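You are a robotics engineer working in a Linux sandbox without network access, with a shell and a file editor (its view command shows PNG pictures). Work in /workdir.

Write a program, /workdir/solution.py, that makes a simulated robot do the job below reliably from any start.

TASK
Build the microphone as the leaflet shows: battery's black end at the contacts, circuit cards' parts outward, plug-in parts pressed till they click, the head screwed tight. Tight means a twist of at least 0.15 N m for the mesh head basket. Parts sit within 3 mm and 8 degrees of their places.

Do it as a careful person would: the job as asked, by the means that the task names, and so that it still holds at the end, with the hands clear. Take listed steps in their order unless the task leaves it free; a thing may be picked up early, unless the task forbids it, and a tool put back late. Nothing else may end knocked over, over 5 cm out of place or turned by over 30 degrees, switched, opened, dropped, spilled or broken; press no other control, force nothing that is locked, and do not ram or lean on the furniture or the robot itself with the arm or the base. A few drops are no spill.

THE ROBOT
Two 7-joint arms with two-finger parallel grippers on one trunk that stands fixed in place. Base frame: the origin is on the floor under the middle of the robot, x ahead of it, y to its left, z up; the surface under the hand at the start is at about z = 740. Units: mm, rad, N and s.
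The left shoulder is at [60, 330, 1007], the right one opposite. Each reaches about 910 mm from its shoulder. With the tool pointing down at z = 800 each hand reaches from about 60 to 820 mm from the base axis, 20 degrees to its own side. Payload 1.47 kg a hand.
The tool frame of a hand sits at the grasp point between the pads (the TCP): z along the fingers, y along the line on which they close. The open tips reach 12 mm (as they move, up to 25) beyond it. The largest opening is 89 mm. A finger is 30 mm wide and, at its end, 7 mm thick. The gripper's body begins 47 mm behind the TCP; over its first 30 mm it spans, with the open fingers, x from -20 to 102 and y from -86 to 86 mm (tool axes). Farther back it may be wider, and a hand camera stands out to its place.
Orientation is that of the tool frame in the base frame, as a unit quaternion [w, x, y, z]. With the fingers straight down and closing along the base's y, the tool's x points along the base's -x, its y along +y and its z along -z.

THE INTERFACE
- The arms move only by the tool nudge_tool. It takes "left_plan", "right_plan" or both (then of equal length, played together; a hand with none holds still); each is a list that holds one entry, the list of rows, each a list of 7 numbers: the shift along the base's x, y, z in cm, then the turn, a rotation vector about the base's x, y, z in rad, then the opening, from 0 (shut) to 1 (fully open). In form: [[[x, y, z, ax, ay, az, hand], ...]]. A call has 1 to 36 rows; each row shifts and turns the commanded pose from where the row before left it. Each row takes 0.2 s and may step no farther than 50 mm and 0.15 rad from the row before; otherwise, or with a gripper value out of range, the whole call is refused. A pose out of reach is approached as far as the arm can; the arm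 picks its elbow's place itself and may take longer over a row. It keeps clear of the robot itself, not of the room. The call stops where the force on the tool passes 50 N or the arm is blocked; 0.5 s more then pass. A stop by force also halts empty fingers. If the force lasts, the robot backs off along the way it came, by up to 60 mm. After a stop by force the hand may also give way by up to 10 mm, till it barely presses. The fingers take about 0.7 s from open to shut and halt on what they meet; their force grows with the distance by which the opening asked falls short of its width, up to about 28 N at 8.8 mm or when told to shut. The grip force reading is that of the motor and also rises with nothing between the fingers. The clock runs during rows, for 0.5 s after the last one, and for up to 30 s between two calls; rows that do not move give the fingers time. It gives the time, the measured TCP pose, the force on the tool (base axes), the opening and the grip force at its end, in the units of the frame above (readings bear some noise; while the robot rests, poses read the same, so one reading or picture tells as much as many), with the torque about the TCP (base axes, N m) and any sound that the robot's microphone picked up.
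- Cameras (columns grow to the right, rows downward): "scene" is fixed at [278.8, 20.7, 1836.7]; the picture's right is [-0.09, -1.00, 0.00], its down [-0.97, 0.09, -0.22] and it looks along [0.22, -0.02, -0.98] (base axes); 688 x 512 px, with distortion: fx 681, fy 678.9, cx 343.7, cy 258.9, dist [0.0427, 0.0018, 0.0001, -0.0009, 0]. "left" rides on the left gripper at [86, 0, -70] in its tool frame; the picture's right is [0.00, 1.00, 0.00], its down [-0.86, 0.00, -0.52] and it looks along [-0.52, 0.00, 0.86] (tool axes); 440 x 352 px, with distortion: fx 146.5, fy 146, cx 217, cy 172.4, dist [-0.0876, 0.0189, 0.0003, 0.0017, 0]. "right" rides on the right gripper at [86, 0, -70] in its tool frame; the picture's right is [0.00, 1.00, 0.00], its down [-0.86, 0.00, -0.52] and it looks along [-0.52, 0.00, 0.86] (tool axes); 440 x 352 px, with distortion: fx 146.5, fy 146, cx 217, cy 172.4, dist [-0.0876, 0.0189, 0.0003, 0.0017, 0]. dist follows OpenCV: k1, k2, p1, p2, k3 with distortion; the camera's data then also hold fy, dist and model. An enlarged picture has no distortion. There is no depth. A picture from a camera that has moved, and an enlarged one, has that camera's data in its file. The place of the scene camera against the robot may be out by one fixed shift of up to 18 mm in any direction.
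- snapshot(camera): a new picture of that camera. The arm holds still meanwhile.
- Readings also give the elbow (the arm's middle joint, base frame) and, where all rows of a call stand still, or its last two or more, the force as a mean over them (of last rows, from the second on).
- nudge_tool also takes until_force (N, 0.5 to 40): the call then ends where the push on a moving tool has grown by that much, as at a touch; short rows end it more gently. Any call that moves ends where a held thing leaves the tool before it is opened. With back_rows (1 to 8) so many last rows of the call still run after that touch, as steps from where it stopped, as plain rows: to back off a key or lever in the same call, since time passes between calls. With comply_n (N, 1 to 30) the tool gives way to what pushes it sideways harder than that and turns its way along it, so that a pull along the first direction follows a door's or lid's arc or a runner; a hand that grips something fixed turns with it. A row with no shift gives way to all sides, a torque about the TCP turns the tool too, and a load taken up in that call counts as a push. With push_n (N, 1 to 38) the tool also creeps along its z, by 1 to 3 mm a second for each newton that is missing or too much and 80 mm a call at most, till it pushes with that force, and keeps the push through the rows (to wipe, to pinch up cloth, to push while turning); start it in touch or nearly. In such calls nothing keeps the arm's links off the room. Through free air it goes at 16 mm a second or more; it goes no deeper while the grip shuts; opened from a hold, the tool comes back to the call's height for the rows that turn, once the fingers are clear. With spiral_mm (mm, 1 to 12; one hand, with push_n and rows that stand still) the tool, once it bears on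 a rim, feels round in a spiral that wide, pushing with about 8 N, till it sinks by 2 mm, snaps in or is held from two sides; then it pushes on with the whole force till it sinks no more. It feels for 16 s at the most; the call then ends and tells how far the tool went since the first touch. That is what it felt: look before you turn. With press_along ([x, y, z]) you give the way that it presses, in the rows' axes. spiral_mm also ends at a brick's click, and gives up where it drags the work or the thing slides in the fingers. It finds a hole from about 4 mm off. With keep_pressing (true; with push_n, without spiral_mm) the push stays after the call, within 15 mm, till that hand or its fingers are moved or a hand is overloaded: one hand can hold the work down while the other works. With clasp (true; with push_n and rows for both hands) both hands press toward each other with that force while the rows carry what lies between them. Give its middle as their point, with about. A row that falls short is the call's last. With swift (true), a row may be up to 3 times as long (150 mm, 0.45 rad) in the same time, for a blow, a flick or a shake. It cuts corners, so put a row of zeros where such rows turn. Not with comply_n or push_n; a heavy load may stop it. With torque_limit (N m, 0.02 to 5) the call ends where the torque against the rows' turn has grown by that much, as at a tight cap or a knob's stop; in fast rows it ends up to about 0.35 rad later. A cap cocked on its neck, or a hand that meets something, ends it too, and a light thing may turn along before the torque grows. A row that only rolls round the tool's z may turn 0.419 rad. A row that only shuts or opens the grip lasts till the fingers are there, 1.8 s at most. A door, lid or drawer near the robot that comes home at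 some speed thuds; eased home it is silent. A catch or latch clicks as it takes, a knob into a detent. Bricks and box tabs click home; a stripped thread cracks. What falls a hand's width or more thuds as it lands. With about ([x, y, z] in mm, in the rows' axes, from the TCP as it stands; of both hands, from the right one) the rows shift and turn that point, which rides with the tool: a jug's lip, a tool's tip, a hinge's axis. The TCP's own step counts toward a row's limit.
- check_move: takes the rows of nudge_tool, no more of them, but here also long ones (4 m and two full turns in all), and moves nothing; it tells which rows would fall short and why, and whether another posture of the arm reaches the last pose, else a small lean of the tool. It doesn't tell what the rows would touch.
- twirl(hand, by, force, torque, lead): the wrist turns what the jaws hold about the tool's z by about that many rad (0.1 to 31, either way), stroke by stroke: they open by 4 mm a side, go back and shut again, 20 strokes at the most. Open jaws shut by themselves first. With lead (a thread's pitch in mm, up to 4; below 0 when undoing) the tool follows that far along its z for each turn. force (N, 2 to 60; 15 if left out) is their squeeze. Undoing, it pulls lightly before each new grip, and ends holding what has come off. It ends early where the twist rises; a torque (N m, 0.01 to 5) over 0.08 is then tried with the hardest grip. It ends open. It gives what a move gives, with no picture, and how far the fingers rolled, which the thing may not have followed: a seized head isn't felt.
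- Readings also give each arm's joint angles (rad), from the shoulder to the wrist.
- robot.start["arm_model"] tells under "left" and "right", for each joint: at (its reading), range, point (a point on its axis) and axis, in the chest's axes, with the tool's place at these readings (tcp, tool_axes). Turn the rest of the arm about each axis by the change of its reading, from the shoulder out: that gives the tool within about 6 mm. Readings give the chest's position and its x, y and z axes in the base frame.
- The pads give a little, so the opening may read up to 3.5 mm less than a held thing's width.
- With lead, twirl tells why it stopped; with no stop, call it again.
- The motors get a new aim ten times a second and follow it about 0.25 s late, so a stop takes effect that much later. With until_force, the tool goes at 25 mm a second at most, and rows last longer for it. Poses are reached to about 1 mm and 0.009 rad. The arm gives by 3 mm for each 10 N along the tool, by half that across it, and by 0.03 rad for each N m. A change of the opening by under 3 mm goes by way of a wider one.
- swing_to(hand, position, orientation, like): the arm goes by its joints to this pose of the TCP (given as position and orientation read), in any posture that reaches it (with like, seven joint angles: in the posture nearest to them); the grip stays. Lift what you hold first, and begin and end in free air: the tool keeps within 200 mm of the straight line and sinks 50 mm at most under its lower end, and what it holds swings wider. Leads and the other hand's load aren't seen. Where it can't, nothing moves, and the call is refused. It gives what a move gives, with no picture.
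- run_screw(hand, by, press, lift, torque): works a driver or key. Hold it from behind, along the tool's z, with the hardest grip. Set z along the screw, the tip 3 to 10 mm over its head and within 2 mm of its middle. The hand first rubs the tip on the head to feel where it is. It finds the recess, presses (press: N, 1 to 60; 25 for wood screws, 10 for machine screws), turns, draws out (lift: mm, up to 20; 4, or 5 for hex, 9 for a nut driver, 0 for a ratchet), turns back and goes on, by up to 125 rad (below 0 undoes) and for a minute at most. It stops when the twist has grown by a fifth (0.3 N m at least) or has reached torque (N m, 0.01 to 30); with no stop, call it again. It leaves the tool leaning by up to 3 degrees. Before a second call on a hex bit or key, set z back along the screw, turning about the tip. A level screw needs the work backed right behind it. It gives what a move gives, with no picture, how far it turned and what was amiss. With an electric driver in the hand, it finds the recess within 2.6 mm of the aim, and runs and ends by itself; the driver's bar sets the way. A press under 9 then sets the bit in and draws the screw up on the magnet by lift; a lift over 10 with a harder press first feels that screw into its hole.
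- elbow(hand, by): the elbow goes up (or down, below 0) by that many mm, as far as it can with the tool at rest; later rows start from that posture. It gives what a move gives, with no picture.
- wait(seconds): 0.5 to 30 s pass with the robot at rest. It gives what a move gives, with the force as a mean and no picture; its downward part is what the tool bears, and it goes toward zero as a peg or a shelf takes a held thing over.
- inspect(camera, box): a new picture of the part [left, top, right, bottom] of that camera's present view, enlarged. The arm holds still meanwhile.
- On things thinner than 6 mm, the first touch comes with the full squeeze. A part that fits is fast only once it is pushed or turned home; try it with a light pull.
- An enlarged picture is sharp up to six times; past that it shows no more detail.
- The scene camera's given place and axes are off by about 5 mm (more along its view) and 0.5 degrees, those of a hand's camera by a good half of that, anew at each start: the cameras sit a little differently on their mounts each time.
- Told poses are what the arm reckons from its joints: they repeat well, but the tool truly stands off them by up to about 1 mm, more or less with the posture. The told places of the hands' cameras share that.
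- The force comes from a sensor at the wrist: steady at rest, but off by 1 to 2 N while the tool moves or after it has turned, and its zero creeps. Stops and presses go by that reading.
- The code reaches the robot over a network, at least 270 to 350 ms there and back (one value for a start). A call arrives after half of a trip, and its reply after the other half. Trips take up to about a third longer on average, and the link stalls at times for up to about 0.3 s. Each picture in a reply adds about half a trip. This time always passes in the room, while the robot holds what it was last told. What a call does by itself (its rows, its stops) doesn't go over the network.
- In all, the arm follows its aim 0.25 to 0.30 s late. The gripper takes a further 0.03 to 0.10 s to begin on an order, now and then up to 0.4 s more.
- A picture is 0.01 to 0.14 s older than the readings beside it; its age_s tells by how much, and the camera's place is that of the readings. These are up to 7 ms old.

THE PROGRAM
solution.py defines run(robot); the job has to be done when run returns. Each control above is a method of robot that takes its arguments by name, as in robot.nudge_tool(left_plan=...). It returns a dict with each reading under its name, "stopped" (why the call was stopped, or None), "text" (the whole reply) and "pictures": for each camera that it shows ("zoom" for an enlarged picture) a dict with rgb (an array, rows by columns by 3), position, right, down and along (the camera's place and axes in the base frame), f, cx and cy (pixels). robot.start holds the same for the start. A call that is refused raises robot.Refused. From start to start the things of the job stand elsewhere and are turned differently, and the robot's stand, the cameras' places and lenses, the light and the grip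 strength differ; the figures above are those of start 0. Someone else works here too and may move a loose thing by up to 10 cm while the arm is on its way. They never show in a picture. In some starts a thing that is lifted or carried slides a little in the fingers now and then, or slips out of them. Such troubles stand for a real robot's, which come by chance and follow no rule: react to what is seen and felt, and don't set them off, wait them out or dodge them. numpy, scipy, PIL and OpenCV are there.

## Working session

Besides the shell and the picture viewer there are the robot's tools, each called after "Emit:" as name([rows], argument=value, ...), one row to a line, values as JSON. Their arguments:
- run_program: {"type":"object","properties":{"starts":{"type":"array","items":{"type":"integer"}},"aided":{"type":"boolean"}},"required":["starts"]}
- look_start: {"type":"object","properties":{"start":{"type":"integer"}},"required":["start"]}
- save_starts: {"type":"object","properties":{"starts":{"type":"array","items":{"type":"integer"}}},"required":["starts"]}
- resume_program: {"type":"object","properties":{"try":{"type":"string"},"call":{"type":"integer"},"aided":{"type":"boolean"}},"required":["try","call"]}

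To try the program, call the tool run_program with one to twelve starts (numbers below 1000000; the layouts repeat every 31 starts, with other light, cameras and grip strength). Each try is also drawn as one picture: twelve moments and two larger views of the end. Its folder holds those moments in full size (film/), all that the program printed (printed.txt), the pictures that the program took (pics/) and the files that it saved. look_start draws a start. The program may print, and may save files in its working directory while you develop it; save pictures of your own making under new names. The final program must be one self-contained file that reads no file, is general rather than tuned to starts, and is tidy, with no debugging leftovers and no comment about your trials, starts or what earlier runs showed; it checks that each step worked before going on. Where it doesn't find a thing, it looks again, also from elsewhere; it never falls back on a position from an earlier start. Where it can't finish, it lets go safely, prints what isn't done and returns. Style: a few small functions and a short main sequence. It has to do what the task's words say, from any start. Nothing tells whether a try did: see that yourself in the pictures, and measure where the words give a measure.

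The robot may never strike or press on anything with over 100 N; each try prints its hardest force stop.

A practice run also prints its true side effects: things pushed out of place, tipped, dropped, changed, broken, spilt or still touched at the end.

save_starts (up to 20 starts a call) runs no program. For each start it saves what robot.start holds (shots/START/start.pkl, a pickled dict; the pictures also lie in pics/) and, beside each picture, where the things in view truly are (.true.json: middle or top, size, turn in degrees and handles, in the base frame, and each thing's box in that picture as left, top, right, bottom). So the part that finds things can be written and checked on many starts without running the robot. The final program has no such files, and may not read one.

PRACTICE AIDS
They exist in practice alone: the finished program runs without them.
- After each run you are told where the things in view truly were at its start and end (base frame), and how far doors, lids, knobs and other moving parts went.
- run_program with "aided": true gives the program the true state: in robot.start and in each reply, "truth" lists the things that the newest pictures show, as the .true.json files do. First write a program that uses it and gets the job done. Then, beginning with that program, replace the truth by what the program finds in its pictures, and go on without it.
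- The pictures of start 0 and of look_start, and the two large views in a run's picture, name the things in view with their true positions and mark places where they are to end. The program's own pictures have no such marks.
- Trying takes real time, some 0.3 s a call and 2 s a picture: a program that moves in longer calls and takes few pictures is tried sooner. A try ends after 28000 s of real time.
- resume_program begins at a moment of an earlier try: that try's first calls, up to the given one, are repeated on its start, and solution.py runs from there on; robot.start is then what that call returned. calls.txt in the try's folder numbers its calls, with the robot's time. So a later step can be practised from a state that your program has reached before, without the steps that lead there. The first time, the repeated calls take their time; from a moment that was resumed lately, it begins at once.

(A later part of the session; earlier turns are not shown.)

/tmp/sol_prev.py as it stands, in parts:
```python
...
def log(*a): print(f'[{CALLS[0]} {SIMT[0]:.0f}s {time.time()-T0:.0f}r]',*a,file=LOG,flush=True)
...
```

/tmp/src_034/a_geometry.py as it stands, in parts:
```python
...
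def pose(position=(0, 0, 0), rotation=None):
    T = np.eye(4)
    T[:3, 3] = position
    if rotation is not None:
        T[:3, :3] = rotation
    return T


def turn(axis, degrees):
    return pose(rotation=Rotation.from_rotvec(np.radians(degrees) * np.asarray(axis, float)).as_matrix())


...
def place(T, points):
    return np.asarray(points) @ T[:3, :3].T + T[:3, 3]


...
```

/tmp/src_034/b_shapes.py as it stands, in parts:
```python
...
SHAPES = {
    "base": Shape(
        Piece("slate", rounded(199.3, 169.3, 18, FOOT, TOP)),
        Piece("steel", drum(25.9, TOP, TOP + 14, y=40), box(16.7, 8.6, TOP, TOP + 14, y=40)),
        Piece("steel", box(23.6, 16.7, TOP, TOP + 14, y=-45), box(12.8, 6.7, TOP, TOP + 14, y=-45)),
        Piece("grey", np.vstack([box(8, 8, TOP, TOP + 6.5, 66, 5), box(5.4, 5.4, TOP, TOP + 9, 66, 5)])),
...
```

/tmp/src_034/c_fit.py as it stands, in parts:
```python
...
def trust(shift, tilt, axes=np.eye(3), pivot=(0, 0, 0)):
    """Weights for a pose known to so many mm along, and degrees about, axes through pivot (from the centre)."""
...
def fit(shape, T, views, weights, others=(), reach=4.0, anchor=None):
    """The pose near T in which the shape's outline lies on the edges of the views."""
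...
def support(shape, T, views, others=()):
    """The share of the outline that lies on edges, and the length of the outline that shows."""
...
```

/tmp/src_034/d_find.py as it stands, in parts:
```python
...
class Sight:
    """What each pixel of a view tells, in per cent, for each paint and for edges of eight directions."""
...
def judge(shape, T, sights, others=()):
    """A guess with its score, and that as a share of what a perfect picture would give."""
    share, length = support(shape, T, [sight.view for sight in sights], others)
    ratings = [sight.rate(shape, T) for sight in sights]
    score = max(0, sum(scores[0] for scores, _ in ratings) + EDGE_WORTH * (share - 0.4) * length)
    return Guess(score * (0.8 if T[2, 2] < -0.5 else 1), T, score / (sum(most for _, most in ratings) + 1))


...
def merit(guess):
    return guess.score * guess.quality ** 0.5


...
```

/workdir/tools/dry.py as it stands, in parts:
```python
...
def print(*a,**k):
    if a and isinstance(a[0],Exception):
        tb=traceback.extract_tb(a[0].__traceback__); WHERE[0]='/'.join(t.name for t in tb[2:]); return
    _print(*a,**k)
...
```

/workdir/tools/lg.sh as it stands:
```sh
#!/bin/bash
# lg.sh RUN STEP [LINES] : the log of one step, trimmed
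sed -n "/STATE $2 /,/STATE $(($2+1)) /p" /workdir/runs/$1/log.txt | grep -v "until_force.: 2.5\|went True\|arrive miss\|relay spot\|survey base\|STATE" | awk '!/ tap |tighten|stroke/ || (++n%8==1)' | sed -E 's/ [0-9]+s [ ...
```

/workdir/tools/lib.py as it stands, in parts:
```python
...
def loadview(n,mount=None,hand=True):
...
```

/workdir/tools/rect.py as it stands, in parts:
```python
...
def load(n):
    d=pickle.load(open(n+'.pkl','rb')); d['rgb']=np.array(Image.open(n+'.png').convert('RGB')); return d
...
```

```bash
cd /workdir; W=200 tools/lg.sh 035_start32 9 30; echo; W=220 tools/lg.sh 035_start39 13 30; grep -n "capsule" runs/035_start32/log.txt | cut -c1-220 | head
```

```text
[695] ===== deck left 1.0 43 [ 1.42 -0. 6.46] lean 15 slope 2 63
[697]  {} {'left hand out of reach, approached as far as the arm can': 'row 15 (row 15: joint 7 at its end (1 is at the shoulder); short by 26.0 mm and 0.105 rad)'}
[697] short [-111.29 -340.4 -297.93 -0.78 0.89 0.35] [ 0.45 0.83 -1.48 1.45 -1.58 -0.61 3.06]
[697] went False [ 0.45 0.83 -1.48 1.45 -1.58 -0.61 3.06] wrist off
[698]  {} {'left hand out of reach, approached as far as the arm can': 'row 1 (row 1: joint 7 at its end (1 is at the shoulder); short by 19.0 mm and 0.087 rad)'}
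[698] short [-110.29 -340.7 -298.03 -0.78 0.89 0.35] [ 0.45 0.82 -1.48 1.45 -1.58 -0.61 3.06]
[698] went False [ 0.45 0.82 -1.48 1.45 -1.58 -0.61 3.06] wrist off
[699]  {} {'left hand out of reach, approached as far as the arm can': 'row 1 (row 1: joint 7 at its end (1 is at the shoulder); short by 20.0 mm and 0.087 rad)'}
[699] short [-110.29 -340.7 -298.03 -0.78 0.89 0.35] [ 0.45 0.82 -1.48 1.45 -1.58 -0.61 3.06]
[699] went False [ 0.45 0.82 -1.48 1.45 -1.58 -0.61 3.06] wrist off
[699] SETBACK the left hand did not get through: out of reach
[699] ===== deck left 1.0 43 [-1.42 0. 6.46] lean 15 slope 2 63
[704] examine deck ['5104/0.61', '5104/0.61'] 11 sup 0.73 (601.8,321.8,747.5) yaw -84.4 z(-0.003,0.286,0.96) [-1.22 -0.28 0.7 -0.81 -0.4 -0.5 ]
[706] at part [ 0.7 -0.31 0.42] [-0.2 0.2 0. ]
[710] hold [0.6 0.76 0.77] 0.5 42.7 [ 0.32 0.06 -1.28 0.33 -7.16 -0.19]
[714] DROP deck [ 557.79 -132.66 926.6 ]
[715]  {} {'heard': 'thud'}
[716]  {} {'heard': 'thud, thud'}
[717] SETBACK the deck slipped out of the fingers
[717] lead deck (590.2,-108.8,878.7) yaw -90.2 z(-0.002,-0.003,1.00)
[725] SEAT deck [0.27 0.21 0.18] [-0.05 0.27 1. -0.08 1.2 -0.32] TRUE off [-592. 327. -832.4] yaw 43 tilt 0 foot -702
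[730] SEAT deck [0.32 0.23 0.2 ] [-0.39 0.48 -4.55 5.14 2.61 -0.93] TRUE off [-592. 327. -832.4] yaw 43 tilt 0 foot -702
[730] SETBACK the deck does not sit in its place
[768] survey deck 0.00 NONE saddle 0.81 capsule 0.00 NONE basket 0.44 (BAD e9 t-1)
[768] lead deck (590.1,-109.5,878.8) yaw -90.1 z(-0.001,-0.001,1.00)
[776] SEAT deck [0.22 0.2 0.18] [-0.51 0.22 3.49 1.65 1.32 -0.66] TRUE off [-592. 327. -832.4] yaw 43 tilt 0 foot -702
[781] SEAT deck [0.27 0.24 0.22] [-0.95 0.76 -1.2 2.66 4.95 0.48] TRUE off [-592. 327. -832.4] yaw 43 tilt 0 foot -702
[781] SETBACK the deck does not sit in its place
[818] survey deck 0.00 NONE saddle 0.82 capsule 0.18 (BAD e784 t-123) basket 0.46 (BAD e9 t-1)
[818] lead deck (589.6,-109.9,877.6) yaw -90.1 z(0.001,-0.001,1.00)

[1304] ===== basket right 0.3 50.8 [ 0. -4.21 19.79] lean 15 slope 14 70.8
[1309] examine basket ['2622/0.42', '2622/0.42'] 14 sup 0.43 (444.9,-267.6,749.4) yaw 21.5 z(-0.004,0.001,1.00) [ 1.32 -0.33 -0.35 -0.53 -0.9 0. ]
[1313] at part [-1.24 0.12 -0.94] [ 0.3 -0.2 0.1]
[1318] hold [0.61 0.46 0.47] 0.3 50.9 [ 0.94 0.04 -0.06 -0.11 -0.62 -0.1 ]
[1322] DROP basket [591.21 33.08 998.27]
[1323]  {} {'heard': 'thud'}
[1325] SETBACK the basket slipped out of the fingers
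[1363] survey basket 0.00 NONE
[1363] lead basket (630.6,-8.5,890.6) yaw -89.5 z(-0.000,-0.001,1.00)
[1371] SEAT basket [0.17 0.13 0.08] [ 0.01 -0.26 -0.12 -2.34 -1.65 -0.1 ] TRUE off [ -40.99 36.3 -100.35] yaw 22 tilt 19 foot 34
[1378] SEAT basket [0.3 0.25 0.13] [-0.71 0.1 0.71 -0.48 -1.47 0.21] TRUE off [ -40.99 36.3 -100.35] yaw 22 tilt 19 foot 34
[1378] SETBACK the basket does not sit in its place
[1412] survey basket 0.00 NONE
[1412] lead basket (630.8,-7.9,890.4) yaw -89.5 z(-0.001,0.000,1.00)
[1420] SEAT basket [0.27 0.21 0.13] [ 0.41 0.53 1.38 -3.61 -0.31 0.12] TRUE off [ -40.99 36.3 -100.35] yaw 22 tilt 19 foot 34
[1427] SEAT basket [0.29 0.22 0.16] [ 0.03 0.5 -0.13 -0.48 0.23 0.21] TRUE off [ -40.99 36.3 -100.35] yaw 22 tilt 19 foot 34
[1427] SETBACK the basket does not sit in its place
[1465] survey basket 0.00 NONE
[1465] lead basket (630.6,-8.2,890.3) yaw -89.2 z(0.002,0.002,1.00)
[1473] SEAT basket [0.13 0.1 0.1 ] [ 0.24 -0.3 0.65 1.48 1.11 0.03] TRUE off [ -40.99 36.3 -100.35] yaw 22 tilt 19 foot 34
[1480] SEAT basket [0.24 0.26 0.16] [-0.66 1.33 1.95 -0.86 -1.68 0.19] TRUE off [ -40.99 36.3 -100.35] yaw 22 tilt 19 foot 34
[1480] SETBACK the basket does not sit in its place
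[1518] survey basket 0.00 NONE
[1518] lead basket (630.3,-8.2,890.2) yaw -89.2 z(-0.001,-0.001,1.00)
[1526] SEAT basket [0.19 0.09 0.07] [-0.04 1.48 -1.32 -2.44 0.1 0.05] TRUE off [ -40.99 36.3 -100.35] yaw 22 tilt 19 foot 34
[1531] SEAT basket [0.25 0.14 0.14] [-0.93 0.58 -0.61 0.04 -2.42 0.24] TRUE off [ -40.99 36.3 -100.35] yaw 22 tilt 19 foot 34
[1531] SETBACK the basket does not sit in its place
[1568] survey basket 0.00 NONE
[1568] lead basket (631.0,-8.3,889.8) yaw -89.2 z(-0.001,0.000,1.00)
[1576] SEAT basket [0.14 0.07 0.08] [-1.32 -0.16 -4.4 0.62 -3.39 0.06] TRUE off [ -40.99 36.3 -100.35] yaw 22 tilt 19 foot 34
17:[87 102s 260r] survey battery 0.43 (BAD e2 t104) rubber ring 0.77 (BAD e6 t1) mute cap 0.73 gain knob 0.85 (BAD e1 t15) battery cover 0.80 frame 0.67 tube 0.77 deck 0.63 saddle 0.81 capsule 0.63 basket 0.44 (BAD e9 t-
70:[188 285s 483r] survey rubber ring 0.73 mute cap 0.96 (BAD e1 t8) gain knob 0.77 battery cover 0.67 frame 0.62 tube 0.73 (BAD e4 t0) deck 0.64 saddle 0.83 capsule 0.57 basket 0.43 (BAD e10 t-1)
259:[468 842s 1006r] survey card 0.79 tube 0.75 deck 0.55 saddle 0.83 capsule 0.68 basket 0.52 (BAD e9 t-0)
335:[601 1092s 1266r] survey card 0.63 tube 0.73 deck 0.62 saddle 0.82 capsule 0.50 basket 0.39 (BAD e10 t-1)
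440:[768 1415s 1633r] survey deck 0.00 NONE saddle 0.81 capsule 0.00 NONE basket 0.44 (BAD e9 t-1)
453:[818 1478s 1732r] survey deck 0.00 NONE saddle 0.82 capsule 0.18 (BAD e784 t-123) basket 0.46 (BAD e9 t-1)
466:[860 1546s 1829r] survey deck 0.00 NONE saddle 0.83 capsule 0.36 (BAD e832 t-122) basket 0.52 (BAD e8 t-0)
479:[910 1609s 1934r] survey deck 0.00 NONE saddle 0.84 capsule 0.28 (BAD e792 t-120) basket 0.38 (BAD e9 t-1)
492:[960 1678s 2042r] survey deck 0.00 NONE saddle 0.81 capsule 0.17 (BAD e792 t-119) basket 0.46 (BAD e8 t-1)
505:[1010 1743s 2137r] survey deck 0.00 NONE saddle 0.83 capsule 0.28 (BAD e785 t-117) basket 0.44 (BAD e9 t-1)
```

```bash
cd /workdir; cat src/d_find.py | cut -c1-160; ls runs/035_start39/over* | tr '\n' ' '
```

```text
# ---------------------------------------------------------------- finding things

# Brightness, redness and blueness of each paint against the mat's, and how widely they vary.
PAINTS = {
    "mat": ((-0.1, 0, 0), (0.35, 0.025, 0.03)),
    "table": ((0.1, 0.24, -0.15), (0.35, 0.035, 0.045)),
    "wood": ((-0.2, 0.33, -0.26), (0.4, 0.05, 0.07)),
    "paper": ((0.3, 0.16, 0.03), (0.3, 0.035, 0.045)),
    "slate": ((-0.5, 0.11, 0.1), (0.25, 0.035, 0.045)),
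    "grey": ((0.1, 0.11, 0.1), (0.3, 0.035, 0.045)),
    "black": ((-0.95, 0.11, 0.06), (0.45, 0.055, 0.06)),
    "steel": ((0.2, 0.13, 0.05), (0.5, 0.04, 0.07)),
    "mesh": ((-0.5, 0.1, 0.01), (0.45, 0.08, 0.07)),
    "red": ((-0.6, 0.92, 0.02), (0.45, 0.25, 0.08)),
    "yellow": ((0.1, 0.31, -0.75), (0.35, 0.08, 0.35)),
    "gold": ((0, 0.27, -0.55), (0.55, 0.12, 0.35)),
    "teal": ((-0.55, -0.4, 0.05), (0.45, 0.22, 0.08)),
    "green": ((-0.4, -0.2, -0.27), (0.35, 0.2, 0.1)),
    "blue": ((-0.5, -0.06, 0.44), (0.4, 0.1, 0.15)),
}
GLARE = np.array([(0.65, 0.13, 0.03), (0.2, 0.04, 0.06)])
GLARES = {"yellow": {0: 1, 0.5: 0.5}, "gold": {0: 1, 0.5: 0.3, 1: 0.2}, "steel": {0: 1, 1: 0.3}, "black": {0: 1, 0.3: 0.3},
          "red": {0: 1, 0.4: 0.3}, "teal": {0: 1, 0.4: 0.3}}
MIRRORS = ("steel", "gold")
LAYER = {paint: k for k, paint in enumerate(PAINTS)}
EDGE_WORTH = 5.0  # a millimetre of edge counts as much as so many square millimetres of paint
BENCH = np.array([[-600, -270], [460, 340]])  # where parts are sought, in the mat's frame

Guess = namedtuple("Guess", "score pose quality")


def tints(rgb):
    """Brightness, redness and blueness."""
    light = np.log(rgb.astype(np.float32) + 10)
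    return np.stack([light[..., 1], light[..., 0] - light[..., 1], light[..., 2] - light[..., 1]], axis=-1)


def mat_tint(view):
    """The mat's tint in an overview: it is the greenest of the large, light surfaces."""
    tint = tints(cv2.blur(view.rgb, (5, 5))[::4, ::4]).reshape(-1, 3)
    tint = tint[tint[:, 0] > np.percentile(tint[:, 0], 75) - 0.8]
    return np.median(tint[np.abs(tint[:, 1] - np.percentile(tint[:, 1], 15)) < 0.04], axis=0)


def paint_odds(tint, paint):
    """How likely a paint is to look like this, in plain light or with some glare on it."""
    odds, plain = 0, np.array(PAINTS[paint])
    for glare, chance in GLARES.get(paint, {0: 1}).items():
        mean, spread = np.float32(plain + glare * (GLARE - plain))
        odds += np.float32(chance / spread.prod()) * np.exp(-0.5 * np.sum(((tint - mean) / spread) ** 2, axis=-1))
    return odds


def weave(view, scale):
    """How much each pixel looks like fine mesh, from 0 to 1."""
    light = np.log(view.rgb.mean(axis=2, dtype=np.float32) + 10)
    ripple = np.abs(light - cv2.GaussianBlur(light, (0, 0), 1.2 * scale))
    ripple = cv2.medianBlur(np.uint8(np.minimum(ripple * 1000, 255)), int(5 * scale) | 1).astype(np.float32)
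    return np.clip(ripple / (np.median(ripple) + 3) / 2 - 1, 0, 1)


def edge_map(view, radians, scale):
    """How clear an edge with this normal lies near each pixel, from 0 to 1."""
    (x, y), c, s = view.slopes, np.float32(np.cos(radians)), np.float32(np.sin(radians))
    strength = np.maximum(norm(c * x + s * y) - norm(c * y - s * x), 0) / view.faint
    clarity = cv2.blur(strength ** 2 / (strength ** 2 + 2), (3, 3))
    return cv2.GaussianBlur(cv2.dilate(clarity, np.ones((int(scale) | 1,) * 2)), (0, 0), 0.6 * scale)


def large_patches(mask):
    """The pixels (column, row) of a mask's large patches."""
    mask = cv2.morphologyEx(mask.astype(np.uint8), cv2.MORPH_OPEN, np.ones((15, 15)))
    _, labels, stats, _ = cv2.connectedComponentsWithStats(mask)
    return np.argwhere((mask > 0) & (stats[labels, cv2.CC_STAT_AREA] > 20000))[:, ::-1]


class Sight:
    """What each pixel of a view tells, in per cent, for each paint and for edges of eight directions."""

    def __init__(self, view, white, point, base=None):
        self.view, scale = view, view.scale(point)
        tint = tints(cv2.GaussianBlur(view.rgb, (0, 0), 1.2)) - white
        for paint in ("mat", "table", "slate"):
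            mean = np.array(PAINTS[paint][0])
            alike = norm(tint[..., 1:] - mean[1:]) < 0.04
            if alike.mean() > 0.08:
                tint[..., 0] -= np.median(tint[alike, 0]) - mean[0] - 0.1
                break
        woven = weave(view, scale)
        odds = [paint_odds(tint, paint) * (0.05 + 6 * woven if paint == "mesh" else 1) + 5 for paint in PAINTS]
        ground, top = (odds[0] + odds[1] - 10) * (1 - 0.98 * woven) + 5, functools.reduce(np.maximum, odds)
        if base is not None:
            ground = np.where(view.mask(place(base, SHAPES["base"].pieces[0].corners)), odds[LAYER["slate"]], ground)
        self.bare = [(odds[k] == top) & (top > 100) for k in (0, 1)]
        self.maps = np.zeros((len(PAINTS) + 8, *top.shape), np.int8)
        for k, paint in enumerate(PAINTS):
            evidence = np.tanh(np.log(odds[k] / ground) / 3) - 0.7 * np.tanh(np.log(top / odds[k]) / 6)
            self.maps[k] = 100 * np.maximum(evidence, -0.2 if paint == "mesh" else -1)
        for k in range(8):
            self.maps[len(PAINTS) + k] = 100 * edge_map(view, k * np.pi / 8, scale) - 35
        self.free = np.ones(top.shape, bool)
        self.free[[0, -1]] = self.free[:, [0, -1]] = False
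        for shape, T in view.blockers:
            self.cover(shape.pieces, T)

    def cover(self, pieces, T):
        """Strikes out the pixels that these pieces account for."""
        for piece in pieces:
            self.free &= ~self.view.mask(place(T, piece.corners), 1.0)

    def keep_to_table(self):
        pixels = large_patches(self.bare[0] | self.bare[1])
        if len(pixels):
            self.free &= self.view.mask(self.view.on_level(cv2.convexHull(pixels.astype(np.int32))[:, 0], TABLE))

    def rate(self, shape, T, shifts=np.zeros((1, 2))):
        """How well the picture bears out a shape at T, shifted by each of these (x, y); and the best it could do."""
        view = self.view
        rows, paints, areas = shape.face(place(inverse(T), view.eye))
        areas *= np.where(np.isin(paints, MIRRORS) & (rows[:, 3:] @ T[2, :3] < 0.4), 0.3, 1)
        every = len(rows) // 400 + 1
        edge_points, _, normals, lengths = view.outline(shape, T)
        ways = np.round(np.arctan2(normals[:, 1], normals[:, 0]) * 8 / np.pi).astype(int) % 8
        points = np.vstack([place(T, rows[::every, :3]), edge_points])
        layers = np.r_[[LAYER[paint] for paint in paints[::every]], len(PAINTS) + ways].astype(int)
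        weights = np.r_[areas[::every] * every, EDGE_WORTH * lengths]
        uv = view.project(points)
        uv = uv + np.einsum("sk,knc->snc", shifts, [view.project(points + way) - uv for way in (X, Y)])
        u, v = np.clip(uv.round(), 0, np.array(self.free.shape[::-1]) - 1).astype(int).transpose(2, 0, 1)
        return (self.maps[layers, v, u] * self.free[v, u]) @ weights / 100, weights.sum()

    def seeds(self, shape, mat, count):
        """The places on the bench where this shape's paints gather."""
        view, paints = self.view, np.unique(shape.paints)
        evidence = np.maximum(self.maps[[LAYER[paint] for paint in paints]].max(axis=0), 0) * self.free / np.float32(100)
        pixels = np.stack(np.meshgrid(*[np.arange(0, size, 4) for size in self.free.shape[::-1]]), axis=-1)
        points = view.on_level(pixels, TABLE + 5 + np.median(shape.size) / 2)
        local = place(inverse(mat), points)[..., :2]
        evidence = cv2.blur(evidence, (4, 4))[::4, ::4] * np.all((local > BENCH[0]) & (local < BENCH[1]), axis=-1)
        spread = shape.radius * view.scale(points.mean(axis=(0, 1))) / 4
        heat = cv2.GaussianBlur(evidence, (0, 0), 0.45 * spread) - 0.6 * cv2.GaussianBlur(evidence, (0, 0), 1.3 * spread)
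        peaks = (heat >= cv2.dilate(heat, np.ones((int(spread) | 1,) * 2))) & (heat > 0.25 * heat.max()) & (heat > 0.02)
        return points[peaks][np.argsort(-heat[peaks])[:count]]


def settle(kind, T, floor, margin=0.0):
    """The pose in which a part at T comes to rest."""
    middle = PARTS[kind].middle * Z
    for _ in range(5):
        points = place(T, np.vstack([SHAPES[kind].points, SHAPES[kind].corners]))
        arms, heights = points - place(T, middle), points[:, 2] - floor.height(points, margin)
        low = heights < heights.min() + 0.2 * SHAPES[kind].radius
        rise, *tilt = linprog([1, 0, 0], -np.c_[np.ones(len(arms)), arms[:, 1], -arms[:, 0]][low], heights[low],
                              bounds=[(None, None), (-0.1, 0.1), (-0.1, 0.1)]).x
        T = nudged(T, np.r_[0, 0, rise, tilt, 0], middle)
    return T


@functools.cache
def rests(kind):
    """The ways in which a part can lie on a level floor, with its bulk over the origin."""
    shape, turns = SHAPES[kind], PARTS[kind].turns
    rolls = range(0, 360 // turns if turns else 1, 30 if kind == "frame" else 90)
    sides = [turn(X, 90) @ turn(Z, roll) for roll in rolls] + [turn(X, 180)] * (kind not in (*REVERSIBLE, "battery"))
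    found = []
    for side in [np.eye(4)] + sides * (kind != "base"):
        T = settle(kind, side, Floor(np.eye(4)))
        if angle(T[2, :3], side[2, :3]) < 20:
            repeats = turns if side[2, 2] ** 2 > 0.5 else 1 + (kind in REVERSIBLE)
            T = shifted(T, -place(T, shape.bulk) * [1, 1, 0])
            found += [turn(Z, yaw) @ T for yaw in range(0, 360 // repeats if repeats else 1, 5 if shape.size[2] > 150 else 10)]
    return found


def grid(reach, step):
    steps = np.arange(-(reach // step), reach // step + 1) * step
    return np.array(list(itertools.product(steps, steps)))


def best_shift(shape, T, sights, shifts):
    scores = sum(sight.rate(shape, T, shifts)[0] for sight in sights)
    return Guess(scores.max(), shifted(T, [*shifts[scores.argmax()], 0]), 0)


def judge(shape, T, sights, others=()):
    """A guess with its score, and that as a share of what a perfect picture would give."""
    share, length = support(shape, T, [sight.view for sight in sights], others)
    ratings = [sight.rate(shape, T) for sight in sights]
    score = max(0, sum(scores[0] for scores, _ in ratings) + EDGE_WORTH * (share - 0.4) * length)
    return Guess(score * (0.8 if T[2, 2] < -0.5 else 1), T, score / (sum(most for _, most in ratings) + 1))


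def distinct(shape, poses, shift, radians, count):
    """The first of these poses that differ from one another."""
    chosen = []
    for T in poses:
        steps = [difference(T, other, shape.centre) for other in chosen]
        if len(chosen) < count and all(norm(step[:3]) > shift or norm(step[3:]) > radians for step in steps):
            chosen.append(T)
    return chosen


def rest_fit(kind, T, views, floor, others=(), reach=4.0):
    """Fits a part that rests somewhere near T."""
    shape = SHAPES[kind]
    T = fit(shape, T, views, trust((9, 9, 3), (5, 5, 9)), others, reach)
    resting = settle(kind, T, floor, -1.0)
    step = difference(T, resting, shape.centre)
    resting = fit(shape, T, views, trust((5, 5, 0.5), (1, 1, 5)), others, 2.0, resting)
    if abs(step[2]) < 2.5 and norm(step[3:]) < 0.08:
        return resting
    propped = fit(shape, T, views, trust(3, 5), others, 2.0)
    return propped if support(shape, propped, views, others)[0] > support(shape, resting, views, others)[0] + 0.08 else resting


def search(kind, seed, sights, floor, others=(), tries=3):
    """Poses in which a part may lie near the point seed."""
    shape, views = SHAPES[kind], [sight.view for sight in sights]
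    shifts = grid(0.35 * shape.radius + 5, 1.2 * shape.step)
    rough = [best_shift(shape, shifted(T, [*seed[:2], floor.height(seed)]), sights, shifts) for T in rests(kind)]
    rough = [guess.pose for guess in sorted(rough, key=lambda guess: -guess.score) if guess.score > 0]
    return [rest_fit(kind, resting, views, floor, others, 8.0 if kind == "base" else 4.0)
            for T in distinct(shape, rough, shape.radius / 2, 0.45, tries)
            for resting in distinct(shape, [settle(kind, T, floor, margin) for margin in (-4, 4)], 2, 0.05, 2)]


def leanings(shape, T):
    """The pose T tilted in all directions."""
    tilts = [np.r_[0, 0, 0, radians * turn(Z, yaw)[:3, 0]] for yaw in range(0, 360, 30) for radians in (0.2, 0.4, 0.6)]
    return [nudged(T, tilt, shape.centre) for tilt in tilts]


def fit_likeliest(shape, poses, sights, others):
    """Fits those of these rough poses that the sights bear out best, each shifted to where it suits them."""
    rough = sorted((best_shift(shape, T, sights, grid(15, 2.5)) for T in poses), key=lambda guess: -guess.score)
    return [fit(shape, guess.pose, [sight.view for sight in sights], trust(6, 8), others, 8.0) for guess in rough[:8]]


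def search_propped(shape, T, sights, floor, others):
    """Poses near T in which a part leans on something."""
    poses = [shifted(T, (floor.height(place(T, shape.corners)) - place(T, shape.corners)[:, 2]).max() * Z)
             for T in leanings(shape, T)]
    return fit_likeliest(shape, poses, sights, others)


def merit(guess):
    return guess.score * guess.quality ** 0.5


def find_mat(sights):
    """The mat's pose, from overviews."""
    points = [sight.view.on_level(large_patches(sight.bare[0])[::5], TABLE + MAT[2]) for sight in sights]
    middle, size, degrees = cv2.minAreaRect(np.vstack(points)[:, :2].astype(np.float32))
    if np.abs(np.sort(size)[::-1] - MAT[:2]).max() > 60:
        raise Setback("the mat is not to be seen")
    ways = [pose((*middle, TABLE + MAT[2])) @ turn(Z, degrees + 90 * (size[0] < size[1]) + flip) for flip in (0, 180)]
    rough = max((best_shift(SHAPES["holders"], T, sights, grid(24, 3)) for T in ways), key=lambda guess: guess.score)
    return fit(MAT_WITH_HOLDERS, rough.pose, [sight.view for sight in sights], trust((9, 9, 0.1), (0.02, 0.02, 2)), reach=8.0)


def find_leaflet(sights, mat):
    guesses = [best_shift(SHAPES["leaflet"], mat @ pose((0, 260, -MAT[2])) @ turn(Z, yaw), sights, grid(170, 7))
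               for yaw in range(-24, 25, 3)]
    return fit_leaflet(max(guesses, key=lambda guess: guess.score).pose, sights)


def fit_leaflet(T, sights):
    shape, weights, views = SHAPES["leaflet"], trust((9, 9, 0.05), (0.02, 0.02, 3)), [sight.view for sight in sights]
    fits = [fit(shape, T @ pose(aside * X), views, weights, reach=8.0) for aside in range(-40, 41, 10)]
    return max(fits, key=lambda T: judge(shape, T, sights).score)


def weighed(part, guess):
    """A guess that counts for more where the part was last seen, and for less where it was sought in vain."""
    centre, odds = place(guess.pose, part.shape.centre), 0.7 if guess.pose[2, 2] < -0.5 else 1.0
    odds *= 0.3 ** sum(norm(centre - old) < 15 for old in part.not_at)
    odds *= 1.4 if part.pose is not None and norm(centre - part.centre) < 8 else 1.0
    return guess._replace(score=odds * merit(guess))


def lead(shape, guesses):
    """By how much the first guess beats the best one in another place."""
    centres = [place(guess.pose, shape.centre) for guess in guesses]
    rivals = [guess.score for guess, centre in zip(guesses, centres) if norm(centre - centres[0]) > shape.radius]
    return guesses[0].score - max(rivals, default=0) if guesses else -np.inf


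def find_parts(parts, sights, floor):
    """Gives each part the pose in which it shows in the overviews, or none; the least doubtful goes first."""
    tried = {(part, sight): ([], []) for part in parts for sight in sights}
    for (part, sight), (_, poses) in tried.items():
        if part.pose is not None:
            poses.append(fit(part.shape, part.pose, [sight.view], trust((2, 2, 0.5), 1), reach=2.0))

    def ranked(part):
        guesses = []
        for sight in sights:
            seeds, poses = tried[part, sight]
            for seed in sight.seeds(part.shape, floor.mat, 4):
                if all(norm(seed - old) > 8 for old in seeds):
                    seeds.append(seed)
                    poses += search(part.kind, seed, [sight], floor)
            judged = [weighed(part, judge(part.shape, T, [sight])) for T in poses]
            guesses += [guess for guess in judged if guess.quality > 0.08]
            poses[:] = [guess.pose for guess in judged if guess.quality > 0.08]
        return sorted(guesses, key=lambda guess: -guess.score)

    left = list(parts)
    while left:
        part, guesses = max([(part, ranked(part)) for part in left], key=lambda pair: lead(pair[0].shape, pair[1]))
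        left.remove(part)
        _, part.pose, part.quality = guesses[0] if guesses else Guess(0, None, 0)
        part.examined = False
        for sight in sights if guesses else ():
            sight.cover(part.shape.pieces, part.pose)
runs/035_start39/over_left_106.jpg runs/035_start39/over_left_106.pkl runs/035_start39/over_left_1177.jpg runs/035_start39/over_left_1177.pkl runs/035_start39/over_left_1346.jpg runs/035_start39/over_left_1346.pkl runs/035_start39/over_left_1399.jpg runs/035_start39/over_left_1399.pkl runs/035_start39/over_left_1448.jpg runs/035_start39/over_left_1448.pkl runs/035_start39/over_left_1501.jpg runs/035_start39/over_left_1501.pkl runs/035_start39/over_left_1551.jpg runs/035_start39/over_left_1551.pkl runs/035_start39/over_left_1597.jpg runs/035_start39/over_left_1597.pkl runs/035_start39/over_left_1646.jpg runs/035_start39/over_left_1646.pkl runs/035_start39/over_left_1699.jpg runs/035_start39/over_left_1699.pkl runs/035_start39/over_left_19.jpg runs/035_start39/over_left_19.pkl runs/035_start39/over_left_401.jpg runs/035_start39/over_left_401.pkl runs/035_start39/over_left_612.jpg runs/035_start39/over_left_612.pkl runs/035_start39/over_left_70.jpg runs/035_start39/over_left_70.pkl runs/035_start39/over_right_1194.jpg runs/035_start39/over_right_1194.pkl runs/035_start39/over_right_123.jpg runs/035_start39/over_right_123.pkl runs/035_start39/over_right_1363.jpg runs/035_start39/over_right_1363.pkl runs/035_start39/over_right_1412.jpg runs/035_start39/over_right_1412.pkl runs/035_start39/over_right_1465.jpg runs/035_start39/over_right_1465.pkl runs/035_start39/over_right_1518.jpg runs/035_start39/over_right_1518.pkl runs/035_start39/over_right_1568.jpg runs/035_start39/over_right_1568.pkl runs/035_start39/over_right_1610.jpg runs/035_start39/over_right_1610.pkl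 runs/035_start39/over_right_1663.jpg runs/035_start39/over_right_1663.pkl runs/035_start39/over_right_1716.jpg runs/035_start39/over_right_1716.pkl runs/035_start39/over_right_36.jpg runs/035_start39/over_right_36.pkl runs/035_start39/over_right_414.jpg runs/035_start39/over_right_414.pkl runs/035_start39/over_right_629.jpg runs/035_start39/over_right_629.pkl runs/035_start39/over_right_87.jpg runs/035_start39/over_right_87.pkl 
```

```bash
cd /workdir; python3 - <<'E'
import cv2,numpy as np,glob
fs=sorted(glob.glob('runs/035_start39/over_*_1[34]*.jpg'))[:4]; print(fs)
ims=[]
for f in fs:
    im=cv2.imread(f); h,w=im.shape[:2]
    # picture: columns -y, rows -x
    import pickle; d=pickle.load(open(f[:-3]+'pkl','rb'))
    p=np.linalg.inv(d['camera'])@[590,28,800,1]; u,v=(np.array(d['centre'])+d['f']*p[:2]/p[2]).astype(int)
    c=np.zeros((400,400,3),'u1'); x0,y0=max(u-200,0),max(v-200,0); cr=im[y0:v+200,x0:u+200]; c[:cr.shape[0],:cr.shape[1]]=cr; ims.append(c)
cv2.imwrite('view/a.png',np.hstack(ims))
E
```

```text
['runs/035_start39/over_left_1346.jpg', 'runs/035_start39/over_left_1399.jpg', 'runs/035_start39/over_left_1448.jpg', 'runs/035_start39/over_right_1363.jpg']
```

View /workdir/view/a.png

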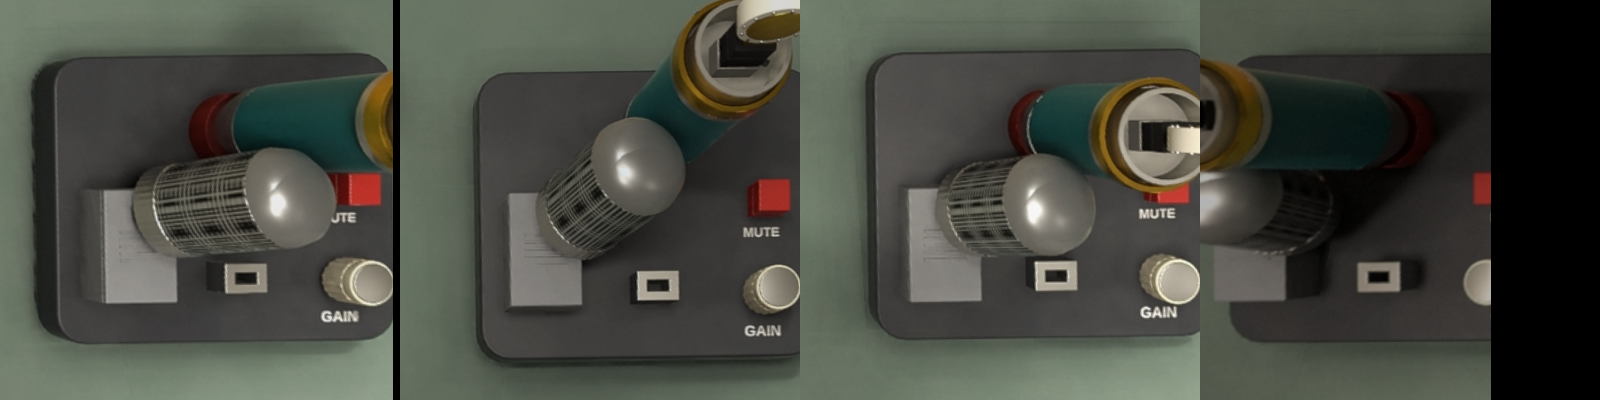

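```bash
cd /workdir; python3 - <<'E'
import glob,re
n=0
for f in sorted(glob.glob('runs/0[23]*/log.txt')):
    s=open(f).read()
    if 'DROPS' in s or 'STATE 3 ' not in s: continue
    n+=1
    L=s.split('\n')
    for i,l in enumerate(L):
        if 'SETBACK' in l and ('slipped' in l or 'not held' in l):
            j=max(k for k in range(i) if 'at part' in L[k])
            t=lambda x:x.split(']')[0]
            prev=[x.split('] ')[1][:22].strip() for x in L[j+1:i] if 'went' not in x and 'arrive' not in x]
            print(f[5:-8],t(L[j]),t(l),l.split('SETBACK')[1][:26],prev[-4:])
print(n)
E
```

```text
025_start13 [372 630s 698r [376 633s 703r  the card is not held as i ['hold 0.00 0.15 1.9 [ 0']
027_start13 [626 1192s 1381r [631 1199s 1386r  the tube slipped out of t ['hold 0.83 0.92 47.3 [-', "nudge_tool {} {'st"]
028_start12 [441 766s 786r [445 773s 791r  the deck slipped out of t ["nudge_tool {'until"]
028_start12 [707 1238s 1220r [711 1246s 1225r  the brass ring slipped ou ["nudge_tool {'until"]
028_start9 [490 865s 879r [497 893s 910r  the saddle slipped out of ['hold 0.79 0.64 18.1 [', 'cramped route 4.739', "nudge_tool {} {'st"]
033_start36 [491 907s 1284r [497 916s 1295r  the tube slipped out of t ['hold [0.85 0.85 0.85', "nudge_tool {} {'st"]
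034_start34 [589 1138s 1712r [594 1148s 1722r  the brass ring slipped ou ['hold [0.72 0.85 0.86', "nudge_tool {} {'st"]
034_start48 [484 1072s 1684r [489 1082s 1694r  the deck slipped out of t ["nudge_tool {'until"]
31
```

```bash
cd /workdir; grep -ho "'heard': '[^']*'" runs/0[23]*/log.txt | sort | uniq -c | sort -rn | head; grep -l "'heard': '[^']*pop" runs/0[23]*/log.txt; grep -n "build_in\|BUILT" src/*.py dev/*.py tools/*.py | cut -c1-140
```

```text
    302 'heard': 'snap'
     16 'heard': 'thud'
     10 'heard': 'pop'
      2 'heard': 'thud, thud'
      1 'heard': 'pop, thud'
runs/024_start2/log.txt
runs/025_start14/log.txt
runs/025_start3/log.txt
runs/029_start15/log.txt
runs/029_start16/log.txt
runs/029_start18/log.txt
runs/029_start6/log.txt
runs/029_start7/log.txt
runs/035_start41/log.txt
src/h_bench.py:199:        for v in close_views: dumpview(v, 'site_%d_%d' % (CALLS[0], close_views.index(v)), T=exact, blockers=[b[1] for b 
src/h_bench.py:219:    def build_in(self, part, seat):
src/h_bench.py:220:        BUILT.append((part.kind, seat)) #DEV
src/i_job.py:178:            dumpview(close, 'across_%d' % CALLS[0], kind=part.kind, T=part.pose, base=base.pose, built=BUILT[:], holder=(ha
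src/i_job.py:665:    bench.build_in(part, step.seat)
dev/rec.py:44:BUILT=[]
dev/rec.py:61:    d=dict(step=k,base=bench.base.pose,holders=bench.holders.pose,leaflet=bench.leaflet.pose,loose=[th(t) for t in bench.loose
dev/rec.py:70:    for kind,seat in d['built']: t=Thing(kind); b.loose.append(t); b.build_in(t,seat)
tools/dry.py:53:            b.stale=False; b.build_in(next(p for p in b.loose if p.kind==step.kind),step.seat)
tools/planall.py:32:        b.build_in(part,step.seat)
tools/refind.py:9:    for k,seat in st['built']: t=Thing(k); b.loose.append(t); b.build_in(t,seat)
tools/reseat.py:13:    for k,seat in st['built']: t=Thing(k); b.loose.append(t); b.build_in(t,seat)
```

```bash
cd /workdir; for f in $(grep -l "'heard': '[^']*pop" runs/0[23]*/log.txt); do echo == $f; grep -B3 -A2 "'heard': '[^']*pop" $f | sed -E 's/ [0-9]+s [0-9]+r\]/]/; s/ +/ /g; s/nudge_tool//; s/; the commanded.*//; s/stopped in row/row/; s/the force on the tool changed by as much as was asked.*/touch/' | cut -c1-130; done | head -70
```

```text
== runs/024_start2/log.txt
[602]  {'until_force': 4} {'stopped': 'row 3 (right hand): touch
[602] touch: left 0.7 of 7.0 [-0.1 -0.2 -5.2]
[602] pushed: left 0.7 snap [-0.1 -0.2 -5.2] [-1.75 0.19 0.72 0.2 0.18 0.26]
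[603]  {} {'heard': 'pop'}
[606] SEAT capsule [0.81 0.73] [-0. 0.31 2.34 -0.16 -0.88 0.24] TRUE off [0.25 0.31 4.02] yaw 1 tilt 0 foot 157
[606] STATE 12 at call 606
== runs/025_start14/log.txt
[336] push 25 {} [-9. 4.3 25. ]
[337] push 4 {} [ 2. -0.2 4. ]
[337] PRESS card touch at 11.1 [(8, -1.5, ''), (16, -4.4, ''), (25, -5.7, ''), (4, -5.6, '')]
[338]  {} {'heard': 'pop'}
[339] after TRUE off [-0.94 1.3 36.7 ] yaw 0 tilt 3 foot 100
[339] STATE 7 at call 339
== runs/025_start3/log.txt
[592]  {'until_force': 3} {'stopped': 'row 3 (right hand): touch
[593] push 8 {} [10.9 4.2 7.6]
[594] push 16 {} [14.3 5.2 15.3]
[595]  {'push_n': 25.0, 'press_along': [0, 0, -1]} {'heard': 'pop'}
[595] short [-1.8 -0.5 8.2 -0.01 0.02 0. ] [ 0.6 0.86 -0.27 0.88 0.2 1.32 1.63]
[595] push 25 {} [ 9.9 3.3 24.7]
== runs/029_start15/log.txt
[189] arrive miss [ 0.64 0.08 -0.04]
[190] arrive miss [-0.13 0.06 0.01]
[191] at part [ 0.91 0.62 -0.38] [-0.2 -0.1 0.2]
[193]  {'until_force': 8} {'heard': 'pop'}
[194] hold 0.85 0.86 0.93 18.4 [ 0.4 0.03 0.56 -0.15 0.2 0.11]
[195] went True [ 1.07 1.13 -1.03 1.08 0.92 1.36 1.8 ] wrist off
--
[356]  {} {'stopped': 'row 2 (left hand): the force on the tool passed its limit at 54 N (the readings', 'stops so far': '1, the h
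[356] SETBACK the left hand did not get to its place: row 2 (left hand): the force on the tool passed its limit at 54 N (the readi
[357]  {} {'stops so far': '1, the hardest at 54 N'}
[358]  {} {'heard': 'pop', 'stops so far': '1, the hardest at 54 N'}
[358] SETBACK the frame slipped out of the fingers
[359]  {} {'stops so far': '1, the hardest at 54 N'}
--
[773] push 4 {} [-7.6 7.7 3.1]
[773] pushed: left 9.8 [-7.6 7.7 3.1] [ 1.46 -0.94 9.77 -1.1 1.07 0.86]
[774]  {'until_force': 6} {'stops so far': '1, the hardest at 54 N'}
[775]  {'until_force': 12} {'heard': 'pop', 'stops so far': '1, the hardest at 54 N'}
[775] SETBACK the capsule does not go in
[776]  {} {'stops so far': '1, the hardest at 54 N'}
== runs/029_start16/log.txt
[785] examine basket ['2633/0.35', '2633/0.35'] 4 sup 0.68 (639.9,-160.1,896.5) yaw -1.0 z(-0.001,0.000,1.00) [-0.14 0.15 -0.48 0.
[786] arrive miss [-0.04 0.11 0.03]
[787] at part [0.56 0.37 0.05] [0.1 0.1 0.2]
[789]  {'until_force': 8} {'stopped': 'row 3 (right hand): touch
[791] SETBACK the basket did not come free
[791] ===== basket right 0.3 50.8 [ 0. 4.21 19.79] lean 15 slope 15 70.8
== runs/029_start18/log.txt
[1591] relay spot [ 485. -361.27 749.22] onward 12 of 24 1.7445760304407336
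[1591] relay spot [543.82 223.85 748.85] onward 12 of 24 1.582969938169095
[1591] ===== pop filter left 30.6 20 [ 0. -5.7 22.3] lean 135 slope 30 40
[1592]  {} {'heard': 'pop, thud', 'stops so far': '4, the hardest at 62 N'}
[1592] went True [0.11 0.41 0.31 1.83 0.44 1.07 0.8 ] 
[1594]  {} {'stops so far': '4, the hardest at 62 N'}
== runs/029_start6/log.txt
[305]  {'until_force': 6} {'stopped': 'row 6 (left hand): touch
[306]  {'until_force': 12} {'stopped': 'row 2 (left hand): touch
[306] SETBACK the frame does not go in
[307]  {} {'heard': 'pop'}
[307] went True [0.67 0.01 0.07 2.37 2.24 0.4 0.67] 
[310] went True [0.63 0.09 0.03 2.48 2.41 0.58 0.41] 
== runs/029_start7/log.txt
[431] push 14 {'spiral_mm': 3} [ 0.1 -0.9 -0.2]
[431] pushed: left 21.8 [ 0.1 -0.9 -0.2] [ 0.04 -0.05 21.84 -0.34 -0.6 -0.53]
[433] SETBACK the frame does not go in
[434]  {} {'heard': 'pop'}
[434] short [-0.85 -1.78 -8.22 -0.01 0.01 -0. ] [ 0.07 0.67 0.26 1.34 -0.18 1.16 0.68]
[434] went False [ 0.07 0.67 0.26 1.34 -0.18 1.16 0.68] wrist off
```

```bash
cd /workdir; export OMP_NUM_THREADS=1 OPENBLAS_NUM_THREADS=1; cat tools/reexam.py | cut -c1-220; cat > /tmp/cap.py <<'E'
__name__='x'
exec(open('/workdir/tools/det.py').read())
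import re
N={'mute cap':'mute button cap','gain knob':'gain knob','battery cover':'battery cover'}
for kind in sys.argv[1:]:
  s=SHAPES[kind]; out=[]
  for f in sorted(glob.glob('runs/02[789]*/exam_*_1.pkl')+glob.glob('runs/03[1-9]*/exam_*_1.pkl')):
    d=pickle.load(open(f,'rb'))
    if d['kind']!=kind or abs(d['T'][2,2])<0.9 or N[kind] not in d['truth']: continue
    t=d['truth'][N[kind]][0]; views=[loadview(f[:-5]+k) for k in '01']
    S=[Sight(v,d['white'],place(d['T'],s.centre),d['base']) for v in views]
    T=d['T']; F=T@pose(2*s.centre)@turn(X,180)
    up,down=(T,F) if T[2,2]>0 else (F,T)
    r=[]
    for P in (up,down):
        P=fit(s,P,views,trust(1,1),reach=1.0); g=judge(s,P,S); k=0.8 if P[2,2]<-.5 else 1
        r.append((merit(g)/k**1.5,support(s,P,views)))
    out.append('%s%s tilt %d ratio %.2f sup %.2f/%.2f'%(f[5:-10].split('/')[0],f[-10:-6],t['tilt'],r[1][0]/r[0][0],r[0][1][0],r[1][1][0]))
  print(kind); print('\n'.join(o for o in out if 'tilt 1' in o and 'tilt 1 ' not in o)); print([o.split('ratio ')[1] for o in out if not('tilt 1' in o and 'tilt 1 ' not in o)])
E
python3 /tmp/cap.py 'mute cap' 'gain knob' 'battery cover'
```

```text
__name__='x'
import sys; args=sys.argv[1:]; sys.argv=['x']
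exec(open('/workdir/tools/det.py').read())
# reexam.py RUN/exam_N... : examine again from the dumped views
b=Bench(FakeRobot(0)); L=log; ims=[]
for a in args:
    vs=[loadview(f'runs/{a}_{k}') for k in (0,1) if os.path.exists(f'runs/{a}_{k}.pkl')]; d=vs[0].d; t0=time.time()
    b.base.pose=d['base']; b.holders.pose=d['mat']; b.in_holders={}; b.hands[0].white=d['white']
    b.leaflet.pose=[T for k,T in d['things'] if k=='leaflet'][0]
    part=Thing(d['kind'],d['T0']); b.loose=[Thing(k,T) for k,T in d['things'] if k in PARTS and k!='base']+[part]
    TRUTH.clear(); TRUTH.update(d['truth']); out=[]; log=lambda *x:out.append(x)
    try: b.examine(b.hands[0],part,vs)
    except Setback as e: print(a,e,*out[0][1:5]); continue
    ch=difference(d['T'],nearest_likeness(part.kind,part.pose,d['T']),part.shape.centre)
    print(a,*out[0][1:5],'vs live %.1f mm %.0f deg'%(norm(ch[:3]),57*norm(ch[3:])),offtruth(part),'mat',difference(d['mat'],b.mat)[:2].round(1),'%.0fs'%(time.time()-t0),flush=True)
    ims.append(cv2.resize(overlay(vs[-1],[(part.shape,part.pose),(SHAPES['mat'],b.mat)],2,None,.65),(640,512),interpolation=cv2.INTER_AREA))
ims=ims[:6]
while len(ims)%3: ims.append(ims[0]*0)
cv2.imwrite('view/a.png',np.vstack([np.hstack(ims[i:i+3]) for i in range(0,len(ims),3)])[...,::-1])
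mute cap
035_start41_222 tilt 180 ratio 1.34 sup 0.81/0.82
035_start41_227 tilt 180 ratio 1.42 sup 0.76/0.78
035_start41_465 tilt 180 ratio 1.34 sup 0.88/0.87
035_start41_698 tilt 180 ratio 1.34 sup 0.85/0.84
035_start41_704 tilt 180 ratio 1.35 sup 0.82/0.83
['0.86 sup 0.67/0.56', '0.77 sup 0.86/0.65', '0.86 sup 0.67/0.57', '0.77 sup 0.87/0.65', '0.85 sup 0.82/0.68', '0.75 sup 0.88/0.65', '0.87 sup 0.85/0.72', '0.89 sup 0.87/0.72', '0.81 sup 0.87/0.67', '0.79 sup 0.89/0.67', '0.78 sup 0.82/0.69', '0.81 sup 0.91/0.70', '0.80 sup 0.90/0.69', '0.73 sup 0.71/0.53', '0.87 sup 0.89/0.74', '0.88 sup 0.79/0.68', '0.86 sup 0.79/0.67', '0.82 sup 0.74/0.61', '0.81 sup 0.90/0.71', '0.82 sup 0.73/0.62', '0.14 sup 0.56/0.46', 'nan sup 0.08/0.07', '0.82 sup 0.88/0.69', '0.86 sup 0.78/0.65', '0.87 sup 0.80/0.67', '0.76 sup 0.88/0.66', '0.72 sup 0.52/0.45', '0.76 sup 0.85/0.64', '0.83 sup 0.72/0.61', '0.82 sup 0.89/0.70', '0.83 sup 0.88/0.69', '0.87 sup 0.91/0.75', '0.77 sup 0.81/0.62', '0.90 sup 0.82/0.71', '0.83 sup 0.76/0.63', '0.87 sup 0.91/0.75', '0.80 sup 0.86/0.66']
gain knob

['0.75 sup 0.76/0.66', '0.68 sup 0.77/0.64', '0.79 sup 0.75/0.69', '0.73 sup 0.69/0.60', '0.76 sup 0.79/0.71', '0.81 sup 0.75/0.72', '0.69 sup 0.77/0.66', '0.73 sup 0.81/0.71', '0.67 sup 0.77/0.64', '0.85 sup 0.73/0.69', '0.74 sup 0.69/0.63', '0.64 sup 0.70/0.58', '0.79 sup 0.71/0.68', 'nan sup 0.08/0.07', '0.73 sup 0.72/0.65', '0.77 sup 0.56/0.43', '0.69 sup 0.75/0.59', '0.71 sup 0.73/0.63', '0.68 sup 0.84/0.68', '0.79 sup 0.81/0.70', '0.82 sup 0.79/0.71', '0.72 sup 0.76/0.68', '0.83 sup 0.76/0.69', '0.69 sup 0.78/0.65', '0.71 sup 0.77/0.65', '0.55 sup 0.77/0.57', '0.76 sup 0.76/0.68', '0.76 sup 0.86/0.73', '0.68 sup 0.82/0.65', 'nan sup 0.04/0.05', '0.81 sup 0.75/0.71', '0.74 sup 0.73/0.65', '0.56 sup 0.78/0.59',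 '0.75 sup 0.78/0.70', '0.69 sup 0.78/0.66', '0.89 sup 0.71/0.63', '0.76 sup 0.76/0.69', '0.76 sup 0.78/0.70', '0.72 sup 0.70/0.63', '0.71 sup 0.81/0.69', '0.68 sup 0.76/0.65', '0.76 sup 0.77/0.69', '0.68 sup 0.76/0.60', '0.80 sup 0.74/0.68', '0.74 sup 0.72/0.62']
battery cover
027_start13_436 tilt 180 ratio 3.59 sup 0.56/0.71
027_start13_440 tilt 180 ratio 1.35 sup 0.65/0.59
028_start14_226 tilt 12 ratio 0.73 sup 0.72/0.37
029_start18_492 tilt 12 ratio 0.77 sup 0.83/0.46
029_start6_224 tilt 15 ratio 0.78 sup 0.60/0.40
029_start7_326 tilt 10 ratio 0.82 sup 0.69/0.48
033_start31_225 tilt 12 ratio 0.76 sup 0.75/0.40
035_start37_347 tilt 15 ratio 0.80 sup 0.68/0.42
035_start45_425 tilt 12 ratio 0.74 sup 0.76/0.40
['0.71 sup 0.77/0.40', '0.81 sup 0.81/0.46', '0.88 sup 0.69/0.49', '0.84 sup 0.71/0.48', '0.85 sup 0.79/0.43', '0.96 sup 0.47/0.38', '0.84 sup 0.68/0.39', 'nan sup 0.05/0.04', '0.78 sup 0.75/0.41', '0.79 sup 0.83/0.45', '0.88 sup 0.77/0.44', '0.80 sup 0.76/0.44', '0.82 sup 0.66/0.37', '0.98 sup 0.58/0.39', '0.58 sup 0.59/0.36', '0.79 sup 0.74/0.39', '0.83 sup 0.79/0.44', '0.82 sup 0.68/0.38', '0.94 sup 0.62/0.49', '0.82 sup 0.79/0.48', '0.88 sup 0.79/0.45', '0.85 sup 0.77/0.42', '0.81 sup 0.80/0.44', '0.82 sup 0.62/0.33', '0.89 sup 0.72/0.51', '0.82 sup 0.72/0.40', '0.83 sup 0.83/0.47', '0.81 sup 0.83/0.52', '0.88 sup 0.76/0.43', '0.77 sup 0.72/0.37', '0.82 sup 0.68/0.37', '0.84 sup 0.77/0.43']/tmp/cap.py:18: RuntimeWarning: invalid value encountered in scalar divide
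  out.append('%s%s tilt %d ratio %.2f sup %.2f/%.2f'%(f[5:-10].split('/')[0],f[-10:-6],t['tilt'],r[1][0]/r[0][0],r[0][1][0],r[1][1][0]))
```

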